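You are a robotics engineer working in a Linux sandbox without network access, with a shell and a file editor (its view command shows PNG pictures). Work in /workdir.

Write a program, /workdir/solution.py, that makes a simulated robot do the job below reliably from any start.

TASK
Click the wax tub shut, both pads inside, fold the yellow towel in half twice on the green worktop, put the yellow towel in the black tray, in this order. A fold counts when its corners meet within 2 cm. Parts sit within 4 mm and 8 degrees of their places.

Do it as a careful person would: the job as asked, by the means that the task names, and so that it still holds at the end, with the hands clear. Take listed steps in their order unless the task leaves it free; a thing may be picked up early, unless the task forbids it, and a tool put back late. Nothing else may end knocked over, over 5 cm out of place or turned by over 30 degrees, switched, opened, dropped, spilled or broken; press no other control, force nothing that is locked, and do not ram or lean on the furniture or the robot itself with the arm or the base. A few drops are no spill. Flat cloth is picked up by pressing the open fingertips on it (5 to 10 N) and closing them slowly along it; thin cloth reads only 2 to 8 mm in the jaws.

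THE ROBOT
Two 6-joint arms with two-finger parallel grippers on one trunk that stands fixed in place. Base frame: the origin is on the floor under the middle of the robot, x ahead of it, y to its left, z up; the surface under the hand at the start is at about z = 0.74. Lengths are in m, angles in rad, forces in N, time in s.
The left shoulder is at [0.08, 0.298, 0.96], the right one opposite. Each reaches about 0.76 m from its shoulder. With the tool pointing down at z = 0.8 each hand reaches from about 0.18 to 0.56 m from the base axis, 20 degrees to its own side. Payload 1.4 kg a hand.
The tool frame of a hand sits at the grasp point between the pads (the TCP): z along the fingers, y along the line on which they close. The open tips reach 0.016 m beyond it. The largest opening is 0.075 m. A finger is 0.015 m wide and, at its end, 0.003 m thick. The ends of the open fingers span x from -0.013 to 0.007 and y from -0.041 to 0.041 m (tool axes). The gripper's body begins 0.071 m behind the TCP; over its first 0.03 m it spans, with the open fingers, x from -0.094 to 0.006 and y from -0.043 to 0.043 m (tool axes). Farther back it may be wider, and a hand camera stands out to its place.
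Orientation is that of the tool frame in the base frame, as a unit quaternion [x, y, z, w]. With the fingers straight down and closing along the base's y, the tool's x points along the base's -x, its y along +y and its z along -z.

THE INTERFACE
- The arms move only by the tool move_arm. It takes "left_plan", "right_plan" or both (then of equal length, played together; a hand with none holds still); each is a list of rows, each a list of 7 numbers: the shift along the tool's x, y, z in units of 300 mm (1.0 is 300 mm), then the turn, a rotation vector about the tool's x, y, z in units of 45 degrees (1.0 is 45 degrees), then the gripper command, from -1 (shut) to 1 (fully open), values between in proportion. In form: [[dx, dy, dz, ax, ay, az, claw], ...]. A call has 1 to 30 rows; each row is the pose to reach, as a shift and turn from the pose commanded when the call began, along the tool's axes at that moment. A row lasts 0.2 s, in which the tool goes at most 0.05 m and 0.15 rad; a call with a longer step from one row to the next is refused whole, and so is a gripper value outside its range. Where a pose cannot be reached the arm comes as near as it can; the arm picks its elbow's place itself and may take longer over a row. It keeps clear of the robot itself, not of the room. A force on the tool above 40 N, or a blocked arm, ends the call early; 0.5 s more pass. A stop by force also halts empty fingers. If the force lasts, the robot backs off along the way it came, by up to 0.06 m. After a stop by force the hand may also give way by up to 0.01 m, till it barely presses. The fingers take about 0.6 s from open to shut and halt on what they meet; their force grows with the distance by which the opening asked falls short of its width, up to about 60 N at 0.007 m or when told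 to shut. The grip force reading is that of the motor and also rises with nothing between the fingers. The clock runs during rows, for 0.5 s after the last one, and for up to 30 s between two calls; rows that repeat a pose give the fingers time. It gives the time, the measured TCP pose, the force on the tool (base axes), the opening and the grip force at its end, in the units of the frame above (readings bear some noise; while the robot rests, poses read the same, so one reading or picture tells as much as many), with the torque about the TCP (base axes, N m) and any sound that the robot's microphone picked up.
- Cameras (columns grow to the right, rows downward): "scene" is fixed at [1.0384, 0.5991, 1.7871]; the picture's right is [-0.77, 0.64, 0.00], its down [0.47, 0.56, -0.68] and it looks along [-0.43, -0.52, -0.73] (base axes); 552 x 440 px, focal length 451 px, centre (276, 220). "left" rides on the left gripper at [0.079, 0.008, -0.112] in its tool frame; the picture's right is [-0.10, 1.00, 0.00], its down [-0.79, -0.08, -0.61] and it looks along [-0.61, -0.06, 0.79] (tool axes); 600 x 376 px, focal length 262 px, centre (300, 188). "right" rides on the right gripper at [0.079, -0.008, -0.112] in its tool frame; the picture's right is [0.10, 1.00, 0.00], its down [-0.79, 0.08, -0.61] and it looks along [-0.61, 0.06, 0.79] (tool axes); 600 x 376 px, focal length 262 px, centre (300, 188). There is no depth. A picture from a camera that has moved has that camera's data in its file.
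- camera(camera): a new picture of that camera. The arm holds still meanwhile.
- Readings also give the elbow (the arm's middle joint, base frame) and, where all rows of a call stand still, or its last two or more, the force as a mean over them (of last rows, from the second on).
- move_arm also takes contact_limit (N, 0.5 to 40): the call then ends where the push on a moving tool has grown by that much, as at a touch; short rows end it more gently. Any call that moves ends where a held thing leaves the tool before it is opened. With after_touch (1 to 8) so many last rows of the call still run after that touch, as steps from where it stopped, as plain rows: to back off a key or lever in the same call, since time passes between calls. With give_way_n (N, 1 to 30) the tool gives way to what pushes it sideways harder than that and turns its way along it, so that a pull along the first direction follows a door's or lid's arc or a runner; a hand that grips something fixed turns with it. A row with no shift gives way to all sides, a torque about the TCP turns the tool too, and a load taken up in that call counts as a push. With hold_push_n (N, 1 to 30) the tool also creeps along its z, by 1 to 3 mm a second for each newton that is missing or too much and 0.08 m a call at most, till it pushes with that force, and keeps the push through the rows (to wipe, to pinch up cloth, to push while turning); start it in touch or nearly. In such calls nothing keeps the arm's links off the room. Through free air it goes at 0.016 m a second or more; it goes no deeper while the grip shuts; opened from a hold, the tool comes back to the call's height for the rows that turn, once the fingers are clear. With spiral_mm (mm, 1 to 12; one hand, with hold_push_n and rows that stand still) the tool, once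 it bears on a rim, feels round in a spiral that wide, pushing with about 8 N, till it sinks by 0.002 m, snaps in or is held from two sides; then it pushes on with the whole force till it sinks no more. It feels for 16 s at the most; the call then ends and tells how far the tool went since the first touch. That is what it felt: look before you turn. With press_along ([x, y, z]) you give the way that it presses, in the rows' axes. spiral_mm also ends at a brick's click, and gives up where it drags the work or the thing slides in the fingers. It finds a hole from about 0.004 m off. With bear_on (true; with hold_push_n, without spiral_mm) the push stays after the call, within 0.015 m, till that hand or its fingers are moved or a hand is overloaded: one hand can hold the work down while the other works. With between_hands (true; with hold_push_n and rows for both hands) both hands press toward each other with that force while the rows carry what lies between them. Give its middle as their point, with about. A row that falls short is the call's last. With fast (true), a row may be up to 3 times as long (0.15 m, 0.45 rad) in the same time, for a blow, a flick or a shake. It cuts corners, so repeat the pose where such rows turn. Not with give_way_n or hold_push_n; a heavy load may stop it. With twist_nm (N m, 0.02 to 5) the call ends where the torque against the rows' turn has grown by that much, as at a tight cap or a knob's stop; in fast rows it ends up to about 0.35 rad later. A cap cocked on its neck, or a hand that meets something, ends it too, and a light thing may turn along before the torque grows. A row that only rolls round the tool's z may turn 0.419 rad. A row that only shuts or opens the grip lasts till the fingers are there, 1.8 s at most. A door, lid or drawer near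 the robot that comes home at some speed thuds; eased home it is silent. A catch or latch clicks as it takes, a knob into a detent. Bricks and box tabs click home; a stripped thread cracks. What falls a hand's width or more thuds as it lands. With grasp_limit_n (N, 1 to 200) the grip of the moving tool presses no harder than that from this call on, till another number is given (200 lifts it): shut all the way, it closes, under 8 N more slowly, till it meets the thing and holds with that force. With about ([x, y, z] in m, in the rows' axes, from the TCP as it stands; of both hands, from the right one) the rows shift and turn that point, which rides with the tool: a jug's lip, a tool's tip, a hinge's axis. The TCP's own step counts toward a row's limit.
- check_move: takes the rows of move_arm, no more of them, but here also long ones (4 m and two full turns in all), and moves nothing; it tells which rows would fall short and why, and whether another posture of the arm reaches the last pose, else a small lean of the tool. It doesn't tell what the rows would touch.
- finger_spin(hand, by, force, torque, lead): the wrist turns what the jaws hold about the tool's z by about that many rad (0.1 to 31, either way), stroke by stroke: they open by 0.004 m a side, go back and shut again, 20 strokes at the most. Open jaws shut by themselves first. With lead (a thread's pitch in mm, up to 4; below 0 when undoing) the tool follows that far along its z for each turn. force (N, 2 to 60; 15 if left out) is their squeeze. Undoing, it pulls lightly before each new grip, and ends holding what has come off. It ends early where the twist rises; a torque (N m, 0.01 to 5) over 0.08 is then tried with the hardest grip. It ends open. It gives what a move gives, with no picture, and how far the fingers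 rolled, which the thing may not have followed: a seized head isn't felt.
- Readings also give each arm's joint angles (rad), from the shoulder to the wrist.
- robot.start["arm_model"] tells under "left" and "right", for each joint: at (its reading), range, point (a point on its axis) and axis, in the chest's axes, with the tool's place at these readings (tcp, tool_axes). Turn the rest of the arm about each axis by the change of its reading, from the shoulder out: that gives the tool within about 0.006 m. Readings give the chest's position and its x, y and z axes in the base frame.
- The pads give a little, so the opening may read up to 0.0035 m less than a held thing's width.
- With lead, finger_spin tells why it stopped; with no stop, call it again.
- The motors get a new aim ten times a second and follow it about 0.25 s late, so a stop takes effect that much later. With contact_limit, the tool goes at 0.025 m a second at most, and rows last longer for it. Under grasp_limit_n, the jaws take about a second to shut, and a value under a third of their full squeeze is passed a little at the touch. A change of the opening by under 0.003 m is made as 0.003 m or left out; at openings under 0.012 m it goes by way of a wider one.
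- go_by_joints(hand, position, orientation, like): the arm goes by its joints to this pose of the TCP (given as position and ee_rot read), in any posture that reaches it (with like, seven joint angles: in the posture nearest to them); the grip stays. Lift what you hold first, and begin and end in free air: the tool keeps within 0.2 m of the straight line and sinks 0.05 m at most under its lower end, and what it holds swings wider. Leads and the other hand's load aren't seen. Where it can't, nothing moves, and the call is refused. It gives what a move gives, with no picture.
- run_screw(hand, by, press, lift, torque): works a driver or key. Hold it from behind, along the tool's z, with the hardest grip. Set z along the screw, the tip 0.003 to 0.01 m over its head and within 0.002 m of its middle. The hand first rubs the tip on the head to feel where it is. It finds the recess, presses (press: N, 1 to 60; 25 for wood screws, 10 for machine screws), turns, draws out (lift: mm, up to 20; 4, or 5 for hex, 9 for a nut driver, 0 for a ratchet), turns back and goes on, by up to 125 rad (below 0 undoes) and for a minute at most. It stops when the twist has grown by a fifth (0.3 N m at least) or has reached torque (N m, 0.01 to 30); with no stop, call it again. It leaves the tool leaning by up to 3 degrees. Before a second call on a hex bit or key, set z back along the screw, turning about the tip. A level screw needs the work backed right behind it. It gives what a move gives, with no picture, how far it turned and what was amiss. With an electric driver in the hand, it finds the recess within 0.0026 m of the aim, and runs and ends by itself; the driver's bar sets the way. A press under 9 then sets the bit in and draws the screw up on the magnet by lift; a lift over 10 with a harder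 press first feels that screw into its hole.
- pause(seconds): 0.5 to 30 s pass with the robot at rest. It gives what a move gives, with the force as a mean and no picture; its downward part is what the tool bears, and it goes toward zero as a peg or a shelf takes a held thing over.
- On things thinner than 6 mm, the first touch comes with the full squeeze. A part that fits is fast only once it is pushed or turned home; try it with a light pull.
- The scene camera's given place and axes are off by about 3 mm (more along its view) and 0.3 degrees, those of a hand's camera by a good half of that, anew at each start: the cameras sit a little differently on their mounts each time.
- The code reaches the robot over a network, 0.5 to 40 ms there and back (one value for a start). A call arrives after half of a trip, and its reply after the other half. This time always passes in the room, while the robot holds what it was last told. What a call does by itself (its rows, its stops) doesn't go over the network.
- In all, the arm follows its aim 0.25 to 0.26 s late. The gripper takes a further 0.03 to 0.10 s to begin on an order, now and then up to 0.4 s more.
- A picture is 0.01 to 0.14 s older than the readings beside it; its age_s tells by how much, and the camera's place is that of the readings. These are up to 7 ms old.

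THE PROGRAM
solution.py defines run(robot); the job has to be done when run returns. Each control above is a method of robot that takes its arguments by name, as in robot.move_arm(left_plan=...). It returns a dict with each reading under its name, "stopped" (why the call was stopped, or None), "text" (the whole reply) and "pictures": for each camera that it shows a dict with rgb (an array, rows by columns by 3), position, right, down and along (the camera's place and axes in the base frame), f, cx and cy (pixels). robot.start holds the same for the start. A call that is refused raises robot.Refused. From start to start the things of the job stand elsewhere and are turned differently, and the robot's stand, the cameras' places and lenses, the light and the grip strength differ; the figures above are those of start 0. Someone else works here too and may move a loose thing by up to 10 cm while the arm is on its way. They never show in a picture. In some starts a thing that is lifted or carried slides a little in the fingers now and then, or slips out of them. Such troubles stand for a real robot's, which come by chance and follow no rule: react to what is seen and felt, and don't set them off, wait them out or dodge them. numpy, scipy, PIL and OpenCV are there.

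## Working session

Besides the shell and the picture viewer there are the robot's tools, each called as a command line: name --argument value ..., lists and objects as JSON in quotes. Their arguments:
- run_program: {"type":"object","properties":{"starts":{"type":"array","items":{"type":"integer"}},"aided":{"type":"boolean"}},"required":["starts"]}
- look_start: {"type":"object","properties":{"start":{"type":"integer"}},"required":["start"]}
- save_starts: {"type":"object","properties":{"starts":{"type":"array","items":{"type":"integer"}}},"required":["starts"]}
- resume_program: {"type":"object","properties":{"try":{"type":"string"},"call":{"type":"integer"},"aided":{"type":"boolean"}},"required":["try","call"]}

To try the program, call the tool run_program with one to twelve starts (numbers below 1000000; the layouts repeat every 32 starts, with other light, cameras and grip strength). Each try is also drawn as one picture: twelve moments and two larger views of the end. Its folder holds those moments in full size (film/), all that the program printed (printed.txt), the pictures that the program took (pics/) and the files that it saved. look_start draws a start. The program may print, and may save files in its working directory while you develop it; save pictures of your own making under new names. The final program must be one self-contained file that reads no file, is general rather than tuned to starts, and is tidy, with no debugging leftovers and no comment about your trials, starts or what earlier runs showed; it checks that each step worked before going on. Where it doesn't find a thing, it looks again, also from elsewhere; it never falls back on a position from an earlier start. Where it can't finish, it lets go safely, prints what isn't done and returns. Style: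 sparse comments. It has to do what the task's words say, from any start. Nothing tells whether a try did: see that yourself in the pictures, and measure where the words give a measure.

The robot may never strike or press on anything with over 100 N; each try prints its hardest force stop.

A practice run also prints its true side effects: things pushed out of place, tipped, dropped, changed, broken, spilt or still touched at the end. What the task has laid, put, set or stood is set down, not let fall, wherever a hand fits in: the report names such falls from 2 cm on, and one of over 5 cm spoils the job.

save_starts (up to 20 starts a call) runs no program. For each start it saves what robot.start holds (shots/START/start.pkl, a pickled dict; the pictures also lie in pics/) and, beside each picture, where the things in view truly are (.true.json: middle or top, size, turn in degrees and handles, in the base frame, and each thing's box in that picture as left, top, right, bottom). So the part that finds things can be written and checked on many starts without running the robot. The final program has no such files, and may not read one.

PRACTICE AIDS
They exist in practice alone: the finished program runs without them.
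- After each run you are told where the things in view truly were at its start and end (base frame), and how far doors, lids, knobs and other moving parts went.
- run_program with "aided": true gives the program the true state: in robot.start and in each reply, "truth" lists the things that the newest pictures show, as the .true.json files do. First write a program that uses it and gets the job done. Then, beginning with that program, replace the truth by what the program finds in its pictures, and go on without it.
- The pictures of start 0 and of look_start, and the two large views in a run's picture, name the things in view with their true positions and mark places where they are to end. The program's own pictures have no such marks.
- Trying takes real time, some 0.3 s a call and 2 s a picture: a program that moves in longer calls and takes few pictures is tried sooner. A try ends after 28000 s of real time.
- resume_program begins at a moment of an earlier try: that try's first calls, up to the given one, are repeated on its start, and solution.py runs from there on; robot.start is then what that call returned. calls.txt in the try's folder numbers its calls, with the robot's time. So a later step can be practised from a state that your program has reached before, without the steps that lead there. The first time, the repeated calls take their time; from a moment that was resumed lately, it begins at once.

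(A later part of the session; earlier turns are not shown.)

```bash
cd /workdir && cat src/c_tub.py
```

```text
def hand_points(opening):
    """A rough shell of the fingers, the gripper's body and the camera, from the fingertips in tool axes."""
    points = [(x, side * (opening / 2 + y), -0.076 * t)
              for t in np.linspace(0, 1, 8) for side in (-1, 1)
              for x, y in ((0.008 - 0.016 * t, 0.0), (-0.012 - 0.06 * t, 0.0), (-0.03 * t, 0.004 + 0.036 * t))]
    points += [(x, y, -0.087) for x in (-0.096, -0.06, -0.03, 0.004) for y in (-0.06, -0.03, 0, 0.03, 0.06)]
    points += [(0.077 + x, y, -0.128 + z) for x in (-0.02, 0.02) for y in (-0.025, 0, 0.025) for z in (-0.02, 0.02)]
    return np.array(points)


def clearance(p, R, opening, things):
    """The least distance between the hand and round things, given as (kind, foot)."""
    points = p + hand_points(opening) @ R.T
    least = 1.0
    for kind, foot in things:
        radius, _, top = SHAPES[kind][0]
        across = np.linalg.norm(points[:, :2] - foot[:2], axis=1) - radius - 0.002
        least = min(least, np.maximum(across, points[:, 2] - foot[2] - top - 0.004).min())
    return least


def hides(view, tub, foot):
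    """Whether a place is seen within the tub's outline, as its label and contents are."""
    u, v = view.pixel(foot + UP * 0.008).round().astype(int)
    mask = silhouette(view, "tub", tub)
    return 0 <= v < mask.shape[0] and 0 <= u < mask.shape[1] and bool(mask[v, u])


class Tub:
    """The left hand puts the pads into the tub and presses the lid on."""

    TILTS = np.radians([0, 5, -5, 10, -10, 15, -15, 20, -20, 25, -25, 30, 35, 40, 45])

    def __init__(self, rig):
        self.rig, self.arm = rig, rig.left
        self.things = []
        self.tilt = 0.0
        self.level = TABLE
        self.carried = None

    def others(self, foot):
        return [(kind, other) for kind, other in self.things if norm(other[:2] - foot[:2]) > 0.02]

    def known(self, kind):
        return [foot for name, foot in self.things if name == kind]

    def note(self, view, kinds=KINDS):
        """Updates the list of things by a view; what it should show but doesn't is struck off."""
        for kind in kinds:
            feet = find_round(view, kind)
            if kind != "tub":
                feet = [foot for foot in feet if not any(hides(view, tub, foot) for tub in self.known("tub"))]
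            for foot in self.known(kind):
                gone = view.bare(silhouette(view, kind, foot)) > 0.6
                if not gone and all(norm(foot - new) > 0.035 for new in feet):
                    feet.append(foot)
            self.things = [item for item in self.things if item[0] != kind]
            self.things += [(kind, foot) for foot in feet[:2 if kind == "pad" else 1]]

    def look(self, arm=None):
        view = self.rig.look(arm)
        self.note(view, [kind for kind in KINDS[::-1] if not (self.carried and self.carried[0] == kind)])
        return view

    def postures(self, p, tilts):
        """The orientations in which the hand gets to p and the air above it: upright, clear and unstretched ones first."""
        options, arm, others = [], self.arm, self.others(p)
        for turn in np.radians([0, 20, -20, 40, -40, 60, -60, 80, -80, 100, -100]):
            for tilt in tilts:
                R = facing(arm.bearing(p) + turn, tilt)
                room = min(clearance(p, R, OPEN, others), 0.015)
                if room > -0.004 and (p - 0.13 * R[:, 2])[0] > 0.23:
                    options.append((0.002 * abs(turn) + 0.02 * abs(tilt) - room, False, tilt, R))
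        while options:
            options.sort(key=lambda option: -option[0])
            cost, rated, tilt, R = options.pop()
            if not rated:
                bend = arm.bend(p, R)
                options += [(cost + 0.012 * max(0.95 - bend, 0), True, tilt, R)] if bend else []
            elif self.rig.allows(arm, [(at(p, max(CARRY, p[2] + 0.04)), R), (p, R)]):
                yield R, tilt

    def travel(self, p, R, **options):
        arm = self.arm
        high = max(CARRY, p[2])
        path = [(at(arm.p, high), arm.R)] if arm.p[2] < high - 0.015 else []
        return self.rig.move({arm: path + [(at(p, high), R)] + ([(p, R)] if p[2] < high else [])}, **options)

    def nearest(self, kind, p):
        """The nearest thing of a kind; if none is known, it is sought from several places."""
        for place in (None, (0.3, 0.3), (0.42, 0.15), (0.38, 0.48), (0.26, 0.1), (0.26, 0.5), (0.47, 0.3)):
            if self.known(kind):
                return min(self.known(kind), key=lambda foot: norm(foot[:2] - p[:2]))
            if place:
                self.travel(at(place, 0.95), facing(self.arm.bearing(place), 0.3 * (place[0] > 0.35)), hold=2)
                self.look(self.arm)
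            self.look()
        raise Trouble(f"the {kind} can't be found")

    def hover(self, kind, foot, tilts):
        """Goes above a thing, following it if it is moved. Returns its foot, the hand's orientation and the view."""
        rig, arm = self.rig, self.arm
        for _ in range(8):
            R, self.tilt = next(self.postures(foot + UP * RIM * (kind == "tub"), tilts), (None, self.tilt))
            if R is None:
                raise Again(f"the {kind} is out of reach")
            p = at(foot, CARRY)
            if self.carried:
                # The camera has to see past what is carried.
                beyond = p + np.cross(R[:, 1], UP) * np.clip(0.03 - 0.09 * self.tilt, 0, 0.04)
                p = next((q for q in (beyond, (p + beyond) / 2) if rig.allows(arm, [(q, R)])), p)
            self.travel(p, R, opening=arm.opening if self.carried else OPEN, hold=2)
            view = self.look(arm)
            if self.carried:
                self.held(view)
            now, share = fit_round(view, kind, foot, height=1e-4 if self.carried else 0.004, reach=14)
            if share > 0.25 and norm(now[:2] - foot[:2]) < 0.012:
                return now, R, view
            self.look()
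            foot = at(self.nearest(kind, foot), foot[2])
        raise Again(f"the {kind} isn't where it was seen")

    def held(self, view):
        """Where the carried thing's foot lies; it may have slid in the jaws."""
        arm = self.arm
        kind, offset, frame = self.carried
        if abs(arm.width - 2 * SHAPES[kind][0][0]) < 0.005:
            for reach in (4, 14):
                foot, share = fit_round(view, kind, arm.p + arm.R @ offset, arm.R @ frame, 0.004, reach, close=True)
                debug('held', kind, mm(foot), round(share, 2), mm(arm.R.T @ (foot - arm.p)), true_foot(self.rig, kind, foot))
                if share > 0.62:
                    self.carried = (kind, arm.R.T @ (foot - arm.p), frame)
                    return foot
        raise Again(f"the {kind} has slipped")

    def pick(self, kind, foot, tilts):
        """Feels for the worktop round a thing, rises a little and takes it."""
        rig, arm = self.rig, self.arm
        foot, R, _ = self.hover(kind, foot, tilts)
        # A tilted finger's lowest corner lies beside its middle.
        lowest = UP * 0.005 * abs(np.sin(self.tilt))
        for height, step, slack in ((0.036, 0.03, 0.009), (0.026, 0.004, 0.003)):
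            if clearance(foot, R, OPEN, self.others(foot)) < -0.006:
                raise Again("something is in the way")
            rig.move({arm: [(foot + UP * height + lowest, R)]}, step=step)
            now, share = fit_round(self.look(arm), kind, foot, height=0.004, reach=12)
            debug('pick', kind, mm(foot), mm(now), round(share, 2), true_foot(rig, kind, now), 'tilt', self.tilt)
            if share < 0.3 or norm(now[:2] - foot[:2]) > slack:
                raise Again(f"the {kind} has moved")
            foot = now
        rig.move({arm: [(foot - UP * 0.004 + lowest, R)]}, step=0.008)
        floor = arm.p[2] - lowest[2]
        show(rig, 'floor %.1f' % mm(floor - foot[2]))
        if floor > foot[2] + 0.012:
            raise Again("a finger has landed on something")
        floor = min(floor, foot[2] + 0.007)
        grasp = at(foot, floor + GRIP_HEIGHT[kind]) + lowest * (kind == "lid")
        rig.move({arm: [(grasp, R)]}, step=0.004)
        rig.settle({arm: grasp}, across=0.002, height=0.0018)
        show(rig, 'settled %s' % mm(arm.p - grasp))
        self.carried = (kind, arm.R.T @ (at(foot, foot[2]) - arm.p), arm.R.T)
        rig.grip([arm], 0.0, grasp_limit_n=SQUEEZE[kind])
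        self.things = self.others(foot)
        rig.move({arm: [(arm.p + UP * 0.025, R)]}, step=0.012)
        self.held(rig.look(arm))

    def let_go(self, opening=OPEN):
        self.rig.grip([self.arm], opening, rows=1)
        self.carried = None
        self.rig.move({self.arm: [(at(self.arm.p, max(CARRY, self.arm.p[2] + 0.03)), self.arm.R)]}, step=0.015)

    def set_down(self):
        """Puts what the hand still holds on a bare place that it can reach at any tilt."""
        rig, arm = self.rig, self.arm
        if not self.carried or arm.width < 0.01:
            return self.let_go()
        scene = self.look()
        green = scene.mask("green")
        ring = np.array([way(a) * r for a in np.arange(12) * np.pi / 6 for r in (0.015, 0.045)])
        places = [np.array([x, y, TABLE]) for x in np.arange(0.3, 0.53, 0.025) for y in np.arange(0.1, 0.56, 0.025)]
        for place in sorted(places, key=lambda p: norm(p[:2] - (0.38, 0.33))):
            u, v = np.clip(scene.pixel(place + ring).round().astype(int), 0, np.array(green.shape[::-1]) - 1).T
            if green[v, u].all() and all(norm(place - foot) > 0.085 for _, foot in self.things):
                R = next(self.postures(place, [self.tilt]), (None,))[0]
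                if R is not None:
                    self.travel(place + UP * 0.03, R)
                    rig.move({arm: [(place, R)]}, step=0.006)
                    self.things.append((self.carried[0], place))
                    return self.let_go()
        raise Trouble("there is no bare place to set a thing down")

    def draw_near(self, kind, foot):
        """Slides a thing that the hand can't grasp toward the middle of the arm's range."""
        arm, others, options = self.arm, self.others(foot), []
        bearing, toward = arm.bearing(foot), heading(np.array([0.42, 0.3]) - foot[:2])
        for tilt, turn, swing in product(np.radians([0, 20, 35, 45, 52]), (1.57, -1.57), (0, 0.4, -0.4, 0.8, -0.8)):
            R, shift = facing(bearing + turn, tilt, bearing), way(toward + swing) * 0.08
            p = foot + unit(shift) * 0.006 + UP * (SHAPES[kind][0][2] - 0.007)
            room = min([clearance(p + shift * t, R, 0.0, others) for t in (0, 0.5, 1)] +
                       [norm((foot + shift * t - other)[:2]) - 0.062 for _, other in others for t in (0.5, 1)])
            options.append((0.01 * tilt + 0.005 * abs(swing) - min(room, 0.01), p, R, shift))
        for _, p, R, shift in sorted(options, key=lambda option: option[0]):
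            if self.rig.allows(arm, [(p + shift / 2 + UP * 0.07, R), (p + UP * 0.03, R), (p, R), (p + shift, R)]):
                self.travel(at(p + shift, CARRY), R, opening=0.0, hold=2)
                now, share = fit_round(self.look(arm), kind, foot, reach=14)
                debug('draw', mm(foot), mm(now), share, true_foot(self.rig, kind, now))
                self.rig.slide(arm, p + (now - foot) * (share > 0.25 and norm(now - foot) < 0.012), R, shift, 0.0)
                raise Again(f"the {kind} had to be drawn nearer")
        raise Trouble(f"the {kind} is out of reach")

    def fetch(self, kind):
        """Takes a thing at a tilt that also suits the tub; if there is none, it is moved to a better place first."""
        mouth = self.nearest("tub", self.arm.p) + UP * RIM
        foot = self.nearest(kind, mouth)
        tried = set()
        for _, tilt in self.postures(foot, self.TILTS[np.abs(self.TILTS - self.tilt) < np.radians(16)]):
            if tilt not in tried and any(self.postures(mouth, [tilt])):
                return self.pick(kind, foot, [tilt])
            tried.add(tilt)
        if not any(self.postures(foot, self.TILTS)) or P.pop('draw', 0):
            self.draw_near(kind, foot)
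        self.pick(kind, foot, self.TILTS)
        raise Again(f"the {kind} needs another grip")

    def inspect(self):
        """Looks into the tub with the empty hand, and presses a cocked pad down. Returns the number of pads in it."""
        rig, arm = self.rig, self.arm
        for _ in range(3):
            tub, R, view = self.hover("tub", self.nearest("tub", arm.p), self.TILTS)
            tub, share = fit_round(view, "mouth", tub, height=0.004, reach=5)
            top, fit = filling(view, tub)
            debug('inspect', mm(tub), round(share, 2), true_foot(rig, 'tub', tub), mm(top), round(fit, 2), [t['foot_top_z'] + [t['tilt']] for t in truth(rig, 'wax pad')])
            self.level = tub[2]
            if share > 0.7 and fit > 0.85 and top < 0.068:
                return int(top > 0.03) + int(top > 0.053)
            rig.move({arm: [(tub + UP * (RIM + 0.025), R)]}, opening=0.0, hold=3)
            rig.move({arm: [(tub + UP * (RIM - 0.008), R)]}, step=0.006)
            self.let_go(0.0)
        raise Trouble("a pad is stuck in the tub's mouth")

    def enter(self, depth):
        """Lowers the carried thing onto the tub, to a depth below the rim. Returns how deep it has got."""
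        rig, arm = self.rig, self.arm
        for _ in range(5):
            tub, R, view = self.hover("tub", at(self.nearest("tub", arm.p), self.level), [self.tilt])
            mouth, share = fit_round(view, "mouth", tub, height=0.002, reach=6)
            mouth = mouth if share > 0.4 else tub
            tub = fit_round(view, "tub", mouth, reach=4)[0]
            debug('align', mm(tub), mm(mouth), round(share, 2), true_foot(rig, 'tub', tub), 'tilt', self.tilt)
            mouth = mouth + UP * (RIM + 0.001)
            above = mouth + UP * 0.016 - R @ self.carried[1]
            rig.move({arm: [(above + UP * 0.008, R), (above, R)]}, step=0.012)
            view = rig.look(arm)
            self.held(view)
            now, share = fit_round(view, "tub", tub, reach=6)
            debug('align2', mm(now), round(share, 2), true_foot(rig, 'tub', tub))
            if share > 0.2 and norm(now - tub) < 0.004:
                mouth += now - tub
                break
            if view.bare(silhouette(view, "tub", tub)) < 0.03:
                break
            self.look(arm)
        else:
            raise Again("the tub keeps moving")
        rig.settle({arm: mouth + UP * 0.006 - arm.R @ self.carried[1]}, across=0.003, height=0.0025)
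        for _ in range(2):
            # The shoulder alone does the lowering, on an arc that is aimed at the mouth.
            arc = arm.fk(arm.q)[2][:3, 1]
            gap = (arm.p + arm.R @ self.carried[1] - mouth)[2]
            rig.settle({arm: mouth + arc * gap / arc[2] - arm.R @ self.carried[1]}, across=0.0006, height=0.01, tries=4)
        debug('align3', mm(self.held(rig.look(arm)) - mouth), true_foot(rig, 'tub', tub))
        rig.creep({arm: arm.motor + np.eye(6)[1] * ((gap + 0.003) / -arc[2] + arm.lag(arm.q))})
        debug('align4', mm(self.held(rig.look(arm)) - mouth), true_foot(rig, 'tub', tub))
        rig.settle({arm: mouth - UP * depth - arm.R @ self.carried[1]}, across=0.002, height=0.002, tries=3)
        show(rig, 'entered')
        return (mouth - self.held(rig.look(arm)))[2]

    def insert_pad(self):
        for _ in range(3):
            if self.enter(0.006) > 0.0015:
                return self.let_go(0.056)
        raise Again("the pad doesn't go in")

    def cap(self):
        """Seats the lid and presses harder and harder till it snaps."""
        rig, arm = self.rig, self.arm
        for _ in range(3):
            if self.enter(0.01) > 0.005:
                rig.heard = ""
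                for force in (8, 14, 20, 26, 32):
                    rig.play({arm: [(rig.bearing_on(arm, -force * UP), 0.0)] * 2})
                    show(rig, 'press %d' % force)
                    if "snap" in rig.heard or "click" in rig.heard:
                        rig.play({arm: [(arm.motor, 0.0)] * 2})
                        return self.let_go()
        raise Again("the lid doesn't snap on")

    def is_shut(self):
        view = self.rig.look(self.arm)
        tub = at(self.known("tub")[0], self.level)
        lid, share = fit_round(view, "lid", tub + UP * 0.052, height=0.004, reach=12, close=True)
        debug('shut', mm(lid - tub), share, true_foot(self.rig, 'lid', tub), true_foot(self.rig, 'tub', tub))
        return share > 0.6 and abs(lid[2] - tub[2] - 0.052) < 0.006

    def close(self, views):
        for view in views:
            if view.arm is not self.rig.right:
                self.note(view, KINDS[::-1])
        why = ""
        for _ in range(14):
            try:
                if self.inspect() < 2:
                    self.fetch("pad")
                    self.insert_pad()
                else:
                    self.fetch("lid")
                    self.cap()
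                    if not self.is_shut():
                        raise Trouble("the lid doesn't sit on the tub")
                    return
            except Again as again:
                why = str(again)
                debug('AGAIN', why)
                self.set_down()
                self.look()
        raise Trouble(why)
```

```bash
cd /workdir && cat src/b_vision.py
```

```text
def chroma(rgb):
    f = np.log(np.maximum(rgb, 0) + 8.0)
    return np.stack([f[..., 0] - f[..., 1], f[..., 2] - f[..., 1], f[..., 1]], -1)


def is_colour(kind, tone):
    """tone: log red/green, log blue/green and log brightness, each less that of the worktop."""
    r, b, light = tone[..., 0], tone[..., 1], tone[..., 2]
    if kind == "green":
        return (np.abs(r) < 0.16) & (np.abs(b) < 0.14)
    if kind == "pad":
        return (r > 0.64) & (b < 0.05)
    if kind == "towel":
        return (r > 0.22) & (r < 0.64) & (b < -0.15) & (light > -0.7)
    if kind == "lid":
        return (r > 0.14) & (r < 0.5) & (b > 0.02) & (b < 0.35) & (light > -0.65)
    if kind == "white":
        return is_colour("lid", tone) & (light > 0.15)
    if kind == "tub":
        return (b - r > 0.42) & (b > 0.15)
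    return (r > 0.1) & (r < 0.6) & (b > 0.03) & (light < -0.65)


class View:
    """One picture, with its camera's corrected pose."""

    def __init__(self, picture, arm=None, scene_fix=np.zeros(6)):
        self.rgb = picture["rgb"].astype(np.float32)
        self.f, self.centre = picture["f"], np.array([picture["cx"], picture["cy"]]) - 0.5
        self.arm = arm
        p = np.array(picture["position"], float)
        R = Rotation.from_matrix(np.c_[picture["right"], picture["down"], picture["along"]]).as_matrix()
        if arm:
            hand_p, hand_R, _ = arm.chain(arm.motor)
            self.q, p, R = arm.q, hand_R.T @ (p - hand_p) - TIP, hand_R.T @ R
        self.mount = (p, R)
        self.aim(scene_fix)
        tone = chroma(cv2.GaussianBlur(self.rgb, (0, 0), 0.8))
        greenish = tone[(tone[..., 0] < -0.08) & (tone[..., 1] < -0.05) & (tone[..., 2] > 3.9)]
        self.green = np.median(greenish, 0) if len(greenish) > 300 else np.array([-0.3, -0.2, 4.8])
        self.tone = tone - self.green

    def aim(self, scene_fix):
        p, R = self.mount
        if self.arm:
            hand_p, hand_R, _ = self.arm.fk(self.q)
            self.p, self.R = hand_p + hand_R @ p, hand_R @ R
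        else:
            self.p, self.R = p + scene_fix[:3], rot(scene_fix[3:]) @ R

    def pixel(self, points):
        d = (np.asarray(points) - self.p) @ self.R
        return self.centre + self.f * d[..., :2] / np.maximum(d[..., 2:], 1e-3)

    def ray(self, pixels):
        d = (np.asarray(pixels, float) - self.centre) / self.f
        return np.concatenate([d, np.ones_like(d[..., :1])], -1) @ self.R.T

    def place(self, pixels, z):
        d = self.ray(pixels)
        return self.p + d * (z - self.p[2]) / np.minimum(d[..., 2:], -1e-3)

    def mask(self, kind):
        return is_colour(kind, self.tone).astype(np.uint8)

    def bare(self, shape):
        """The share of a shape in the picture that shows only worktop or towel."""
        tone = self.tone[shape > 0]
        return np.mean(is_colour("green", tone) | is_colour("towel", tone)) if len(tone) > 30 else 0.0

    def towel_mask(self):
        """Yellow patches within the arms' range; wood is redder and darker."""
        mask = cv2.morphologyEx(self.mask("towel"), cv2.MORPH_OPEN, np.ones((3, 3), np.uint8))
        count, labels, stats, middles = cv2.connectedComponentsWithStats(mask)
        keep = np.zeros(count, np.uint8)
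        for i in range(1, count):
            if stats[i, cv2.CC_STAT_AREA] > 200:
                x, y, _ = self.place(middles[i], TABLE)
                r, b, light = np.median(self.tone[labels == i], 0)
                keep[i] = 0.1 < x < 0.8 and abs(y) < 0.65 and b < -0.27 and light > -0.25 and r < 0.58
        return keep[labels]

    def edges(self, pixels, normals, reach, accept):
        """The strongest colour step along each normal whose two sides pass accept(inner, outer)."""
        t = np.arange(-reach - 3, reach + 3.01, 0.5)
        side = np.c_[-normals[:, 1], normals[:, 0]]
        profile = 0
        for k in (-1, 0, 1):
            uv = (pixels[:, None] + t[None, :, None] * normals[:, None] + k * side[:, None]).astype(np.float32)
            profile = profile + cv2.remap(self.rgb, uv[..., 0], uv[..., 1], cv2.INTER_LINEAR,
                                          borderMode=cv2.BORDER_REPLICATE) / 3
        m = np.arange(6, len(t) - 6)
        inner = (profile[:, m - 3] + profile[:, m - 4] + profile[:, m - 5]) / 3
        outer = (profile[:, m + 3] + profile[:, m + 4] + profile[:, m + 5]) / 3
        size = np.linalg.norm(outer - inner, axis=2) + 1e-6
        change = (outer - inner) / size[..., None]
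        strength = ((profile[:, m + 1] - profile[:, m - 1]) * change).sum(2)
        strength *= accept(chroma(inner) - self.green, chroma(outer) - self.green)
        i, k = np.arange(len(pixels)), strength.argmax(1)
        around = profile[i[:, None], m[k][:, None] + np.arange(-4, 5)] - inner[i, k][:, None]
        share = np.clip((around * change[i, k][:, None]).sum(2) / size[i, k][:, None], 0, 1)
        found = pixels + (t[m[k]] + 0.5 * (4.5 - share.sum(1)))[:, None] * normals
        inside = np.all((found > 3) & (found < np.array(self.rgb.shape[1::-1]) - 4), axis=1)
        return found, (strength[i, k] > 2) & inside

    def border(self, mask, accept, reach=2):
        """Sub-pixel points on a mask's outline, and their outward normals."""
        lines = [c[:, 0] for c in cv2.findContours(mask, cv2.RETR_EXTERNAL, cv2.CHAIN_APPROX_NONE)[0]]
        if not lines:
            return np.zeros((0, 2)), np.zeros((0, 2))
        along = np.vstack([np.roll(c, -3, 0) - np.roll(c, 3, 0) for c in lines]).astype(float)
        normals = np.c_[-along[:, 1], along[:, 0]] / np.maximum(np.linalg.norm(along, axis=1), 1e-6)[:, None]
        found, good = self.edges(np.vstack(lines).astype(float), normals, reach, accept)
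        return found[good], normals[good]

    def outline(self, mask, inside, z):
        """Places at height z where a mask's patches meet the bare worktop, and their outward normals."""
        found, normals = self.border(mask, lambda a, b: inside(a) & is_colour("green", b))
        u, v = np.clip((found + 6 * normals).round().astype(int), 0, np.array(mask.shape[::-1]) - 1).T
        bare = is_colour("green", self.tone[v, u])
        found, normals = found[bare], normals[bare]
        places = self.place(found, z)
        out = np.cross(self.place(found + np.c_[-normals[:, 1], normals[:, 0]], z) - places, UP)
        out *= np.sign((out * (self.place(found + normals, z) - places)).sum(1))[:, None]
        return places, out / np.maximum(np.linalg.norm(out, axis=1), 1e-9)[:, None]

    def towel_border(self, z=CLOTH):
        return self.outline(self.towel_mask(), lambda tone: is_colour("towel", tone), z)


def fit_line(points, normal, scale):
    """Robust line n . p = d through points, starting from a normal."""
    d = np.median(points @ normal)
    for width in (4, 3, 2, 1, 1):
        weight = 1 / (1 + ((points @ normal - d) / (scale * width)) ** 2) ** 2
        middle = np.average(points, 0, weight)
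        spread = ((points - middle) * weight[:, None]).T @ (points - middle)
        best = np.linalg.eigh(spread[:2, :2])[1][:, 0]
        normal = at(best * np.sign(best @ normal[:2]), 0)
        d = middle @ normal
    return normal, d


def find_corner(border, guess, normals, span=0.07, slack=0.025):
    """The corner near guess whose two edges face along normals; also the edges' true normals."""
    places, out = border
    for _ in range(2):
        lines = []
        for n, other in (normals, normals[::-1]):
            offset = places - guess
            near = (out @ n > 0.85) & (np.abs(offset @ n) < slack) & (offset @ other < slack) & (offset @ other > -span)
            if near.sum() < 6 or np.ptp(places[near] @ other) < 0.012:
                return None
            lines.append(fit_line(places[near], n, 0.001))
        normals = [line[0] for line in lines]
        if abs(normals[0] @ normals[1]) > 0.5:
            return None
        guess = at(np.linalg.solve(np.array(normals)[:, :2], [line[1] for line in lines]), places[0, 2])
        slack = 0.008
    return guess, normals


def edge_line(border, point, normal, half=0.06, slack=0.03):
    """The stretch of outline near a point that faces along normal: its point abreast of that one, and its normal."""
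    places, out = border
    along = np.cross(UP, normal)
    for slack in (slack, 0.006):
        offset = places - point
        near = (out @ normal > 0.85) & (np.abs(offset @ normal) < slack) & (np.abs(offset @ along) < half)
        if near.sum() < 10 or np.ptp(places[near] @ along) < 0.015:
            return None
        found, d = fit_line(places[near], normal, 0.001)
        point = point + normal * (d - point @ found) / (normal @ found)
    return point, found


def rounded_edge(view, point, normal, radius, half, slack):
    """The outermost place, abreast of a point, of a rounded edge of the towel; its outline is where sight grazes it."""
    found = edge_line(view.towel_border(TABLE + radius), at(point, TABLE + radius), normal, half, slack)
    if not found:
        return None
    sight = view.p - found[0]
    return found[0] - normal * radius * (np.hypot(sight @ normal, sight[2]) / sight[2] - 1)


def towel_corners(view, z=CLOTH):
    """Near left, near right, far right and far left corner."""
    border = view.towel_border(z)
    places = border[0]
    places = places[(places[:, 0] > 0.1) & (places[:, 0] < 1.0) & (np.abs(places[:, 1]) < 0.7)]
    if len(places) < 60:
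        return None
    middle, size, angle = cv2.minAreaRect((places[:, :2] * 1000).astype(np.float32))
    box = np.c_[cv2.boxPoints((middle, size, angle)) / 1000, np.full(4, z)]
    yaw = (np.radians(angle) + np.pi / 4) % (np.pi / 2) - np.pi / 4
    ahead, left = way(yaw), way(yaw + np.pi / 2)
    corners = []
    for a, b in ((-ahead, left), (-ahead, -left), (ahead, -left), (ahead, left)):
        guess = box[np.argmax(box @ (a + b))]
        found = find_corner(border, guess, [a, b], span=0.12)
        corners.append(found[0] if found else guess)
    return np.array(corners)


def towel_axes(corners):
    left = unit(at(corners[0] + corners[3] - corners[1] - corners[2], 0))
    return np.cross(left, UP), left


def worktop_edge(view):
    """The x of the worktop's near edge."""
    labels, stats = cv2.connectedComponentsWithStats(cv2.erode(view.mask("green"), np.ones((3, 3), np.uint8)))[1:3]
    v, u = np.nonzero(labels == 1 + np.argmax(stats[1:, cv2.CC_STAT_AREA]))
    return np.percentile(view.place(np.c_[u, v], TABLE)[:, 0], 0.3) - 0.005


def gaps(kind, foot, frame, origin, rays):
    """By how much each ray misses a round thing; zero on its silhouette."""
    o, d = (origin - foot) @ frame, rays @ frame
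    slope = d[..., :2] / np.minimum(d[..., 2:], -1e-3)
    nearest = o[2] - (slope @ o[:2]) / np.maximum((slope ** 2).sum(-1), 1e-9)
    return np.min([np.linalg.norm(o[:2] + slope * (np.clip(nearest, low, high) - o[2])[..., None], axis=-1) - radius
                   for radius, low, high in SHAPES[kind]], axis=0)


def silhouette(view, kind, foot, frame=np.eye(3)):
    mask = np.zeros(view.rgb.shape[:2], np.uint8)
    ring = np.array([way(a) for a in np.linspace(0, 2 * np.pi, 48)])
    for radius, low, high in SHAPES[kind]:
        points = foot + np.vstack([ring * radius + UP * low, ring * radius + UP * high]) @ frame.T
        if np.all((points - view.p) @ view.R[:, 2] > 0.03):
            cv2.fillConvexPoly(mask, cv2.convexHull((view.pixel(points) * 16).astype(np.int32)), 1, shift=4)
    return mask


def fit_round(view, kind, foot, frame=np.eye(3), height=1e-4, reach=8, close=False):
    """Fits a round thing's foot, whose height may be off by so much. Returns it and the share of its outline seen."""
    def accept(inner, outer):
        if kind == "mouth":
            return (outer[..., 1] - outer[..., 0] > 0.4) & (inner[..., 1] - inner[..., 0] < outer[..., 1] - outer[..., 0] - 0.15)
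        ground = is_colour("green", outer) | is_colour("towel", outer)
        if kind == "tub" and not close:
            return ground & ~is_colour("green", inner) & ~is_colour("towel", inner) & ~is_colour("pad", inner)
        if kind != "tub" and close:
            ground = (~is_colour(kind, outer) | (outer[..., 2] < inner[..., 2] - 0.2)) & ~is_colour("dark", outer)
        return ground & is_colour(kind, inner)

    guess, share = foot, 0.0
    for reach in (reach, reach // 2, 2):
        mask = silhouette(view, kind, foot, frame)
        rays = view.ray(view.border(mask, accept, reach)[0])
        if len(rays) < 12:
            return foot, 0.0
        pixel = norm(foot - view.p) / view.f

        def misfit(x):
            return np.r_[gaps(kind, x, frame, view.p, rays) / pixel, (x - guess) @ frame[:, 2] / height]

        fit = least_squares(misfit, foot, loss=robust(len(rays), reach / 4), x_scale=1e-3)
        foot = fit.x
        share = (np.abs(fit.fun[:-1]) < 1.2).sum() / (3.2 * np.sqrt(mask.sum()))
    return foot, share


def robust(count, scale):
    """Cauchy loss on the first count residuals, squares on the rest."""
    def loss(z):
        k = np.where(np.arange(len(z)) < count, 1 / scale ** 2, 1e-9)
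        return np.array([np.log1p(k * z) / k, 1 / (1 + k * z), -k / (1 + k * z) ** 2])
    return loss


def find_round(view, kind):
    """The feet of all such things that stand in plain view, the clearest first."""
    mask = cv2.morphologyEx(view.mask("white" if kind == "lid" else kind), cv2.MORPH_OPEN, np.ones((2, 2), np.uint8))
    if kind == "tub":
        mask = cv2.morphologyEx(mask, cv2.MORPH_CLOSE, np.ones((5, 5), np.uint8))
    stats, middles = cv2.connectedComponentsWithStats(mask)[2:]
    found = []
    for i in 1 + np.flatnonzero(stats[1:, cv2.CC_STAT_AREA] > 15):
        foot = at(view.place(middles[i], TABLE + 0.6 * SHAPES[kind][0][2]), TABLE)
        if not (0.1 < foot[0] < 1.0 and abs(foot[1]) < 0.75):
            continue
        area = silhouette(view, kind, foot).sum()
        if (0.06 if kind == "tub" else 0.25) * area < stats[i, cv2.CC_STAT_AREA] < 2.3 * area:
            foot, share = fit_round(view, kind, foot, reach=int(np.clip(0.35 * np.sqrt(area), 4, 24)))
            found.append((share, foot))
    feet = []
    for share, foot in sorted(found, key=lambda item: -item[0]):
        if share > 0.35 and all(norm(foot - other) > 0.035 for other in feet):
            feet.append(foot)
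    return feet


def filling(view, tub):
    """The height of the topmost pad's face in the open tub (0 without one), and how well a level pad fits the view."""
    v, u = np.nonzero(silhouette(view, "mouth", tub))
    orange = view.mask("pad")[v, u] > 0
    fits = [(1 - orange.mean(), 0.0)]
    for z in np.arange(0.037, 0.071, 0.002):
        places = view.place(np.c_[u, v], tub[2] + z)[:, :2] - tub[:2]
        for shift in [np.zeros(2)] + [0.0017 * way(a)[:2] for a in np.arange(8) * np.pi / 4]:
            fits.append((np.mean((np.linalg.norm(places - shift, axis=1) < 0.0228) == orange), z))
    return max(fits)[::-1]


def calibrate(rig, views, corners):
    """Fits the arms' joint offsets and the scene camera's pose so that all views agree. Returns each arm's agreeing sightings."""
    spread = np.array([0.007, 0.007, 0.009, 0.06, 0.03, 0.03, 0.0025, 0.0025, 0.0025])
    marks = [("corner", corner) for corner in corners]
    marks += [(kind, foot) for kind in KINDS for foot in find_round(views[0], kind)]
    prior = np.r_[spread, spread, [0.004] * 3, [0.006] * 3, np.full(2 * len(marks), 0.1)]
    upright = np.array([0.0, 0.25, 1.6, 1.3, 1.57, 0.0])

    def apply(x):
        for arm, part in zip(rig.arms, (x[:9], x[9:18])):
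            arm.offsets = part[:6]
            arm.shift = part[6:] + arm.chain(upright)[0] - arm.chain(upright + part[:6])[0]
        rig.scene_fix = x[18:24]
        for view in views:
            view.aim(rig.scene_fix)
        return np.array([place for _, place in marks]) + np.c_[x[24:].reshape(-1, 2), np.zeros(len(marks))]

    def misfit(x):
        places = apply(x)
        return np.concatenate([(view.pixel(places[i]) - pixel) * weight for view, i, pixel, weight in seen] + [x / prior])

    x = np.zeros(len(prior))
    for slack in (0.06, 0.02, 0.012):
        places, seen = apply(x), []
        ahead, left = unit(places[3] - places[0]), unit(places[0] - places[1])
        for view in views:
            border = view.towel_border()
            for i, normals in enumerate(([-ahead, left], [-ahead, -left], [ahead, -left], [ahead, left])):
                found = find_corner(border, places[i], normals, 0.06 + slack, slack)
                if found:
                    blur = np.hypot(0.5, 0.002 * view.f / norm(found[0] - view.p))
                    seen.append((view, i, view.pixel(found[0]), 1 / blur))
            for kind in KINDS if slack < 0.05 else ():
                for foot in find_round(view, kind):
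                    seen += [(view, i, view.pixel(foot), 1.5) for i in range(4, len(marks))
                             if marks[i][0] == kind and norm(foot - places[i]) < slack]
        x = least_squares(misfit, x, loss=robust(2 * len(seen), slack * 150), x_scale=prior, max_nfev=15).x
    errors = np.linalg.norm(misfit(x)[:2 * len(seen)].reshape(-1, 2), axis=1)
    return [int(sum(view.arm is arm and error < 2.5 for (view, *_), error in zip(seen, errors))) for arm in rig.arms]


def find_tray(view):
    """The middle and the turn of the dark square that lies on the worktop; part of it may be hidden."""
    mask = cv2.morphologyEx(view.mask("dark"), cv2.MORPH_OPEN, np.ones((3, 3), np.uint8))
    places, out = view.outline(mask, lambda tone: tone[..., 2] < -0.5, TABLE)
    # On the sides that face away from the camera the outline is the rim's.
    sight = view.p - places
    places = places + sight * (TRAY_RIM / sight[:, 2] * ((sight * out).sum(1) < 0))[:, None]
    near = (places[:, 0] > 0.1) & (places[:, 0] < 0.85) & (places[:, 1] > -0.85) & (places[:, 1] < 0.1)
    places, out, best = places[near], out[near], (0, None)
    for turn in np.radians(np.arange(-44, 45)):
        middle, votes = np.array([0, 0, TABLE]), 1
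        for axis in (way(turn), way(turn + np.pi / 2)):
            side = np.abs(out @ axis) > 0.85
            guesses = places[side] @ axis - np.sign(out[side] @ axis) * TRAY / 2
            agree = np.exp(-((guesses[:, None] - guesses) / 0.006) ** 2)
            votes *= agree.sum(1).max(initial=0)
            if votes:
                middle = middle + axis * np.average(guesses, weights=agree[agree.sum(1).argmax()])
        if votes > best[0]:
            best = (votes, (middle, turn))
    pixels = TRAY * view.f / norm(best[1][0] - view.p) if best[0] else 1
    return best[1] if best[0] > 0.1 * pixels ** 2 else None


def beside(tray, p):
    """How far a place lies to the left of the tray."""
    middle, turn = tray
    return (p - middle) @ way(turn + np.pi / 2) - TRAY / 2
```

```bash
cd /workdir && cat dev/cr.py dev/st.py dev/rep.py dev/g.sh dev/tags.py; ls runs/035 | head; ls dev
```

```text
import sys,glob,re
import numpy as np
tags=sys.argv[2] if len(sys.argv)>2 else 'FOLD1|FOLD2|STOWED'
for d in sorted(sum([glob.glob('/workdir/runs/%s_*'%a) for a in sys.argv[1].split(',')],[])):
    print('==',d.split('/')[-1]); ov=[]
    for l in open(d+'/debug.txt'):
        if re.search('AGAIN|STOP(?!.*left the tool)|VARIANT|THIN',l): print('  ',l[:100].strip())
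        m=re.search(r'overhang (\w)\w+ \[(\S+), (\S+)\] radius (\S+)',l)
        if m: ov.append('%s%s/%s@%.0f'%(m[1],m[2][:3],m[3][:3],float(m[4])))
        if ' lift |' in l: ov.append('w'+'/'.join(re.findall(r' w (\S+)',l)))
        m=re.search(r' lean (\S+)',l)
        if m: ov.append('lean%.0f'%float(m[1]))
        m=re.search(r' pitch (\S+)',l)
        if m: ov.append('pitch%.0f'%float(m[1]))
        m=re.search(r'length (\S+)',l)
        if m: ov.append('len'+m[1])
        m=re.search(r'TOWEL (%s) (\[\[.*\]\]) (\S+) (\S+)'%tags,l)
        if m:
            A,B,C,D=np.array(eval(m[2]))
            if np.linalg.norm(C-D)>200: s='A-D %s B-C %s'%(A-D,B-C); mx=max(np.linalg.norm((A-D)[:2]),np.linalg.norm((B-C)[:2]))
            else: s='A%s B%s C%s D@%s'%(A-D,B-D,C-D,D); mx=max(np.linalg.norm((p-q)[:2]) for p in (A,B,C,D) for q in (A,B,C,D))
            print('  %6s max %2.0f %s top %s'%(m[1],mx,re.sub(r'\s+',' ',s),m[3]),' '.join(ov)); ov=[]
    p=open(d+'/printed.txt').read().strip()
    if p: print('   PRINTED',p[-200:])
import sys,glob,re
import numpy as np
for d in sorted(sum([glob.glob('/workdir/runs/%s*'%a) for a in sys.argv[1].split(',')],[])):
    t=open(d+'/debug.txt').read(); v=re.search('VARIANT (.*)',t); t=t[t.rfind('find ['):]
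    s=''
    for m in re.finditer(r'TOWEL (\w*) (\[\[.*\]\])',t):
        A,B,C,D=np.array(eval(m[2]))
        if m[1] in ('','lift','over','mid','STOWED'): s+=' %s(%d %d %d)'%(m[1],(A-D)[1],(B-D)[1],(C-D)[1])
    print(d.split('/')[-1],v and v[1][-24:],'w',re.findall(r'shut .* w (\S+)',t),s, 'stops',t.count('STOP'))
import sys,glob,re
import numpy as np
for d in sorted(glob.glob('/workdir/runs/%s_*'%sys.argv[1])):
    L=open(d+('/debug.txt' if glob.glob(d+'/debug.txt') else '/printed.txt')).read().split('\n'); print('==',d.split('/')[-1], L[-2][:90] if len(L)>1 else '')
    num=lambda s:np.array([float(x) for x in s.split()])
    for i,l in enumerate(L):
        if re.search(r'AGAIN|STOP|Trouble|Error',l): print('  ',l[:110] if 'settled' not in l else l[:40])
        m=re.search(r'(align[4]) \[(.*?)\] TRUE \[(.*?)\]',l)
        if m:
            h=re.search(r'held (\w+) .*\] (\S+) \[.*TRUE \[(.*?)\] tilt (\d+)',L[i-1])
            if h: print('  ',l[:6],m[1],h[1],'est',num(m[2]),'true',num(h[3])-num(m[3])-[0,0,64],'tilt',h[4],'share',h[2])
        if 0 and ' align ' in l: print('  ',l[:6],'align',re.search(r'\] (\S+) TRUE',l)[1] if 'TRUE' in l else '',l[-24:].split('tilt')[-1][:6])
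#!/bin/sh
# usage: g.sh RUN regex [width]
for d in /workdir/runs/$1_*; do echo == $(basename $d); grep -E "$2" $d/debug.txt | cut -c1-${3:-170}; tail -3 $d/printed.txt | cut -c1-200; done
# usage: tags.py 'run_dirs glob' TAG cam scale cols  -> picture taken at/after TAG, cropped round the towel for the scene camera
import sys,glob,re,pickle
import numpy as np
from PIL import Image, ImageDraw
ims=[]
for d in sorted(sum([glob.glob('/workdir/runs/%s*'%a) for a in sys.argv[1].split(',')],[])):
    L=pickle.load(open(d+'/log.pkl','rb')); txt=open(d+'/debug.txt').read()
    for tag in sys.argv[2].split(','):
        tag,cam=tag.split(':')
        m=re.findall(r'^ *(\S+) +%s[ |]'%tag,txt,re.M)
        if not m: continue
        t=float(m[-1]); c=[e for e in L if e[0]=='pic' and e[1]==cam and e[5]>=t-0.06]
        if not c: continue
        e=c[0]; im=Image.fromarray(e[2]['rgb']); S=int(sys.argv[3])
        if cam=='scene':
            T=[x for x in e[4] or [] if x['name']=='yellow towel']
            p=np.array(T[0]['centre']) if T else np.array([.45,-.2,.75]); q=(p-e[3]['p'])@e[3]['R']; u,v=np.array([e[2]['cx'],e[2]['cy']])+e[2]['f']*q[:2]/q[2]
            im=im.crop((int(u-64),int(v-40),int(u+64),int(v+40)))
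        im=im.resize((S,int(S*.627)),Image.BICUBIC); ImageDraw.Draw(im).text((3,3),d.split('/')[-1]+' '+tag,fill=(255,0,255)); ims.append(im)
n=int(sys.argv[4]); w,h=ims[0].size
c=Image.new('RGB',(w*n,h*((len(ims)+n-1)//n)))
for k,i in enumerate(ims): c.paste(i,((k%n)*w,(k//n)*h))
c.save('/workdir/dev/v.png')
a1.py
a2.py
a3.py
a4.py
a5.py
a6.py
a7.pkl
a7.py
a8.py
a9.py
base0.py
c0.py
cr.py
d_towel_v1.py
d_towel_v2.py
dbg.py
e1.py
e2.py
e3.py
e4.py
e5.py
e6.py
e7.py
e8.py
e9.py
f1.py
f2.py
f3.py
f4.py
f5.py
f6.py
f7.py
g.sh
kin.py
lib.py
old_core.py
old_vision.py
ov.py
ov2.py
ov3.py
queue.txt
rep.py
sheet.py
sheet0.png
sheet1.png
st.py
t1.py
t10.py
t11.py
t12.py
t13.py
t2.py
t3.py
t4.py
t5.py
t6.py
t7.py
t8.py
t9.py
tags.py
two.py
v.png
v2.png
variants.txt
vis0.pyls: cannot access 'runs/035': No such file or directory
```

```bash
cd /workdir && python3 dev/cr.py 034,035 && python3 dev/st.py 034,035
```

```text
== 034_start0
   0.0 VARIANT
   FOLD1 max 17 A-D [-8 4 4] B-C [ 7 15 12] top 0.758 w4.6/2.6
   FOLD2 max 10 A[-7 4 3] B[-2 7 7] C[-8 -1 18] D@[503 -29 744] top 0.772 pitch0 w7.0 lean-11
  STOWED max 13 A[-2 -2 5] B[4 1 9] C[ 4 -12 18] D@[ 546 -334 747] top 0.775 w12.2
== 034_start10
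   0.0 VARIANT
   FOLD1 max 16 A-D [-2 -1 6] B-C [ 9 13 10] top 0.758 w4.0/2.9
   FOLD2 max 15 A[-3 -1 6] B[1 8 6] C[-6 -5 18] D@[511 -79 743] top 0.774 pitch0 w7.2 lean-11
  STOWED max 16 A[-2 -2 6] B[1 9 6] C[ 2 -7 18] D@[ 453 -387 747] top 0.772 w12.6
== 034_start11
   0.0 VARIANT
   19.0 AGAIN the towel isn't where it was seen
== 034_start13
   0.0 VARIANT
   FOLD1 max 14 A-D [-7 -2 6] B-C [ 6 13 13] top 0.758 w3.3/4.2
   FOLD2 max 26 A[-8 -1 6] B[ 6 21 0] C[ 3 14 14] D@[506 54 743] top 0.768 pitch12 w7.0 lean-10
  STOWED max 33 A[-4 2 5] B[12 31 0] C[13 17 13] D@[ 536 -249 747] top 0.774 w12.1
== 034_start15
   0.0 VARIANT radius=.128,high=.09,tilt4=.2
   FOLD1 max  9 A-D [ 0 1 11] B-C [ 3 9 12] top 0.756 w4.0/2.6
   FOLD2 max 11 A[1 1 5] B[7 8 6] C[ 4 0 18] D@[516 -93 743] top 0.775 pitch0 w7.4 lean-10
  STOWED max 16 A[ 4 -2 5] B[12 5 2] C[14 -7 15] D@[ 445 -444 747] top 0.777 w13.4
== 034_start17
   0.0 VARIANT
   FOLD1 max 14 A-D [-13 -5 9] B-C [-4 13 12] top 0.759 w4.8/4.3
   FOLD2 max 17 A[-12 -3 5] B[-5 -1 6] C[ 0 -15 16] D@[501 21 744] top 0.773 pitch4 w6.8 lean-11
  STOWED max 23 A[-9 -2 6] B[ 2 -6 5] C[ 6 -20 16] D@[ 559 -292 747] top 0.78 w13.8
== 034_start2
   0.0 VARIANT
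   FOLD1 max 14 A-D [-4 -2 6] B-C [ 8 12 13] top 0.758 w3.6/2.7
   FOLD2 max 15 A[-5 -2 6] B[-5 13 0] C[-10 3 18] D@[511 -26 743] top 0.775 pitch0 w7.8 lean-11
  STOWED max 16 A[-3 1 5] B[ 1 16 0] C[ 2 4 16] D@[ 549 -341 747] top 0.777 w12.8
== 034_start23
   0.0 VARIANT
   FOLD1 max  9 A-D [ 5 -4 5] B-C [-6 7 11] top 0.759 w2.7/3.4
   FOLD2 max 28 A[ 6 -4 4] B[15 5 4] C[ 24 -15 13] D@[518 43 744] top 0.772 pitch8 w8.0 lean-9
  STOWED max 40 A[ 8 -4 3] B[21 -3 1] C[ 28 -28 10] D@[ 486 -278 748] top 0.775 w12.9
== 034_start27
   0.0 VARIANT
   FOLD1 max 11 A-D [-3 4 8] B-C [ 0 11 10] top 0.755 w4.6/2.9
   FOLD2 max 26 A[-2 4 5] B[-2 26 0] C[ 1 18 14] D@[522 -97 743] top 0.77 pitch0 w8.5 lean-11
  STOWED max 27 A[ 2 -5 5] B[11 20 0] C[12 10 13] D@[ 502 -448 747] top 0.776 w13.6
== 034_start28
   0.0 VARIANT
   FOLD1 max 12 A-D [-4 -4 6] B-C [ 0 12 6] top 0.758 w2.8/2.3
   FOLD2 max 12 A[-4 -3 6] B[-6 4 10] C[-2 -7 18] D@[537 -58 743] top 0.771 pitch4 w7.4 lean-11
  STOWED max 17 A[-3 2 5] B[ 1 8 10] C[ 5 -9 18] D@[ 499 -381 747] top 0.774 w11.5
== 034_start6
   0.0 VARIANT radius=.128,high=.09,tilt4=.2
   FOLD1 max 13 A-D [-2 3 9] B-C [ 4 12 13] top 0.758 w3.8/2.4
   FOLD2 max 11 A[-1 2 5] B[ 5 10 2] C[ 3 6 17] D@[555 -27 743] top 0.774 pitch4 w6.9 lean-10
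  STOWED max 18 A[1 3 5] B[12 13 0] C[13 6 14] D@[ 593 -348 747] top 0.776 w13.0
== 034_start7
   0.0 VARIANT
   FOLD1 max  9 A-D [-5 -1 6] B-C [-5 8 15] top 0.76 w3.7/4.2
   FOLD2 max 93 A[-5 -2 6] B[-10 26 0] C[ -4 -67 36] D@[517 -91 743] top 0.789 pitch0 w7.2 lean-11
  STOWED max 40 A[-4 4 4] B[-1 40 0] C[ 3 25 10] D@[ 554 -455 747] top 0.775 w12.6
== 035_start11
   0.0 VARIANT {'notub': 1, 'once': 1}
   FOLD1 max 14 A-D [-6 -2 6] B-C [ 1 14 9] top 0.756 w3.6/4.2 l-2/-1@136 r5/1@136
   FOLD2 max 11 A[-6 0 6] B[-7 -1 12] C[-7 -9 18] D@[503 -4 743] top 0.772 pitch0 w6.0 r2/3@129 lean-10
  STOWED max  8 A[-3 -1 6] B[-2 1 11] C[-2 -7 18] D@[ 508 -323 747] top 0.776 w13.5
== 035_start13
   0.0 VARIANT {'notub': 1, 'once': 1, 'radius': 0.122, 'high': 0.07}
   FOLD1 max  9 A-D [-9 -2 5] B-C [ 4 7 12] top 0.756 w4.0/2.4 l-7/-11@136 r0/7@136
   FOLD2 max 10 A[-10 -1 6] B[-1 3 5] C[-3 -7 17] D@[506 75 743] top 0.773 pitch16 w7.7 r8/10@122 lean-11
  STOWED max 21 A[-9 2 5] B[2 3 4] C[ 7 -11 15] D@[ 545 -216 747] top 0.773 w12.1
== 035_start26
   0.0 VARIANT {'notub': 1, 'once': 1, 'radius': 0.129, 'tilt4': 0.3}
   FOLD1 max 17 A-D [-5 0 6] B-C [ 7 15 5] top 0.758 w4.1/4.3 l4/4@136 r5/-2@136
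   FOLD2 max 15 A[-6 1 6] B[3 1 9] C[ -7 -10 19] D@[506 95 743] top 0.773 pitch20 w6.0 r-15/8@129 lean-11
  STOWED max 21 A[-2 -1 6] B[ 7 -8 8] C[ 2 -21 19] D@[ 505 -201 747] top 0.773 w9.7
== 035_start27
   0.0 VARIANT {'notub': 1, 'once': 1, 'radius': 0.122, 'tilt4': 0.3}
   FOLD1 max 14 A-D [-5 0 6] B-C [-1 14 6] top 0.754 w4.4/3.6 l9/0@136 r10/6@136
   FOLD2 max  9 A[-5 0 5] B[-7 4 11] C[-3 -4 17] D@[520 -93 743] top 0.768 pitch0 w7.3 r-5/15@122 lean-11
  STOWED max 12 A[-2 -1 6] B[ 0 2 11] C[ 2 -10 17] D@[ 504 -408 747] top 0.773 w12.1
== 035_start3
   0.0 VARIANT {'notub': 1, 'once': 1, 'radius': 0.122, 'tilt4': 0.1}
   FOLD1 max 10 A-D [-10 -2 11] B-C [-3 6 10] top 0.758 w4.6/3.9 l10/6@136 r16/12@136 l9/3@136 r10/8@128
   FOLD2 max 25 A[-7 -3 5] B[-2 -4 9] C[ 8 -23 18] D@[513 -87 744] top 0.772 pitch0 w7.5 r-5/9@122 lean-10
  STOWED max 25 A[-4 -5 6] B[ 3 -5 9] C[ 9 -23 18] D@[ 548 -428 747] top 0.78 w13.7
== 035_start5
   0.0 VARIANT {'notub': 1, 'once': 1, 'radius': 0.118, 'tilt4': 0.1}
   FOLD1 max 18 A-D [-18 1 3] B-C [ 1 11 4] top 0.761 w2.8/2.4 l1/-7@136 r1/1@136
   FOLD2 max 39 A[-15 1 4] B[ 2 -20 11] C[ 3 -34 17] D@[507 45 744] top 0.772 pitch8 w6.8 rNon/-28@118 lean-11
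  STOWED max 43 A[-7 2 6] B[ -1 -23 11] C[ 0 -40 18] D@[ 461 -264 747] top 0.775 w11.2
== 035_start7
   0.0 VARIANT {'notub': 1, 'once': 1, 'radius': 0.118, 'high': 0.07, 'slide2': 1}
   FOLD1 max 17 A-D [-7 0 13] B-C [-5 16 9] top 0.759 w3.8/3.0 l7/-4@136 r17/3@136
   61.8 AGAIN the towel lies too close to the tray
   FOLD2 max 10 A[-5 0 5] B[-4 3 11] C[-3 -7 20] D@[514 -77 743] top 0.769 pitch0 pitch0 w6.7 r11/13@118 lean-10
  STOWED max 15 A[-5 3 5] B[-1 6 9] C[ 2 -9 17] D@[ 543 -407 747] top 0.775 w11.2
== 035_start8
   0.0 VARIANT {'notub': 1, 'once': 1, 'radius': 0.129, 'slide4': 1}
   FOLD1 max  9 A-D [-3 -2 7] B-C [-4 8 8] top 0.757 w4.3/3.6 l10/-3@136 r13/6@136
   FOLD2 max 12 A[-4 -2 5] B[-4 10 10] C[ 0 0 17] D@[501 -83 743] top 0.775 pitch0 w7.4 r16/13@129 lean-11
   87.4 AGAIN the towel lies too close to the tray
  STOWED max 16 A[-1 0 5] B[ 1 10 10] C[ 4 -6 17] D@[ 551 -422 747] top 0.774 w12.7
034_start0  w ['12.2']  (4 7 -1) lift(5 8 0) over(-1 0 -7) mid(-2 1 -8) STOWED(-2 1 -12) stops 0
034_start10  w ['13.0']  (-1 8 -5) lift(-1 8 -4) over(-2 4 -4) mid(-1 10 -4) STOWED(-2 9 -7) stops 0
034_start11  w []  (-50 -391 -353) stops 0
034_start13  w ['12.1']  (-1 21 14) lift(0 24 15) over(-1 12 7) mid(2 30 18) STOWED(2 31 17) stops 0
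034_start15 s=.128,high=.09,tilt4=.2 w ['13.7']  (1 8 0) lift(1 8 0) over(-6 0 -14) mid(-2 4 -7) STOWED(-2 5 -7) stops 0
034_start17  w ['13.9']  (-3 -1 -15) lift(-3 -2 -15) over(-4 -8 -21) mid(-2 -5 -19) STOWED(-2 -6 -20) stops 0
034_start2  w ['13.4']  (-2 13 3) lift(-2 13 3) over(0 7 4) mid(2 16 6) STOWED(1 16 4) stops 0
034_start23  w ['13.3']  (-4 5 -15) lift(-4 5 -15) over(-4 -1 -24) mid(-5 -5 -31) STOWED(-4 -3 -28) stops 0
034_start27  w ['14.1']  (4 26 18) lift(4 25 17) over(-8 10 2) mid(-6 20 9) STOWED(-5 20 10) stops 0
034_start28  w ['11.5']  (-3 4 -7) lift(-2 5 -6) over(0 5 -5) mid(2 7 -9) STOWED(2 8 -9) stops 1
034_start6 s=.128,high=.09,tilt4=.2 w ['13.4']  (2 10 6) lift(2 10 6) over(-2 5 -4) mid(3 13 9) STOWED(3 13 6) stops 1
034_start7  w ['13.0']  (-2 26 -68) lift(-1 27 -70) over(-2 17 9) mid(5 42 27) STOWED(4 40 25) stops 0
035_start11 {'notub': 1, 'once': 1} w ['13.5']  (0 -1 -9) lift(0 0 -8) over(0 2 -4) mid(-1 2 -4) STOWED(-1 1 -7) stops 0
035_start13 s': 0.122, 'high': 0.07} w ['12.3']  (-1 3 -7) lift(-1 3 -7) over(3 3 -10) mid(2 2 -12) STOWED(2 3 -11) stops 0
035_start26 s': 0.129, 'tilt4': 0.3} w ['9.9']  (1 1 -10) lift(1 0 -12) over(-1 -9 -19) mid(-1 -8 -20) STOWED(-1 -8 -21) stops 0
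035_start27 s': 0.122, 'tilt4': 0.3} w ['12.3']  (0 4 -4) lift(0 4 -5) over(-1 2 -6) mid(-2 2 -7) STOWED(-1 2 -10) stops 0
035_start3 s': 0.122, 'tilt4': 0.1} w ['13.9']  (-3 -4 -23) lift(-2 -3 -21) over(-4 -3 -21) mid(-4 -4 -22) STOWED(-5 -5 -23) stops 0
035_start5 s': 0.118, 'tilt4': 0.1} w ['11.2']  (1 -20 -34) lift(2 -20 -33) over(3 -23 -36) mid(2 -24 -38) STOWED(2 -23 -40) stops 0
035_start7 igh': 0.07, 'slide2': 1} w ['11.4']  (0 3 -7) lift(0 3 -7) over(4 6 -6) mid(3 6 -7) STOWED(3 6 -9) stops 1
035_start8 us': 0.129, 'slide4': 1} w ['13.2']  (-2 10 0) lift(-2 10 -2) over(0 11 -1) mid(0 11 -1) STOWED(0 10 -6) stops 0
```

```bash
cd /workdir && python3 dev/tags.py 035_start3,035_start26,035_start8,035_start11 FOLD2:right,STOWED:right 600 2
```

```text
(no output)
```

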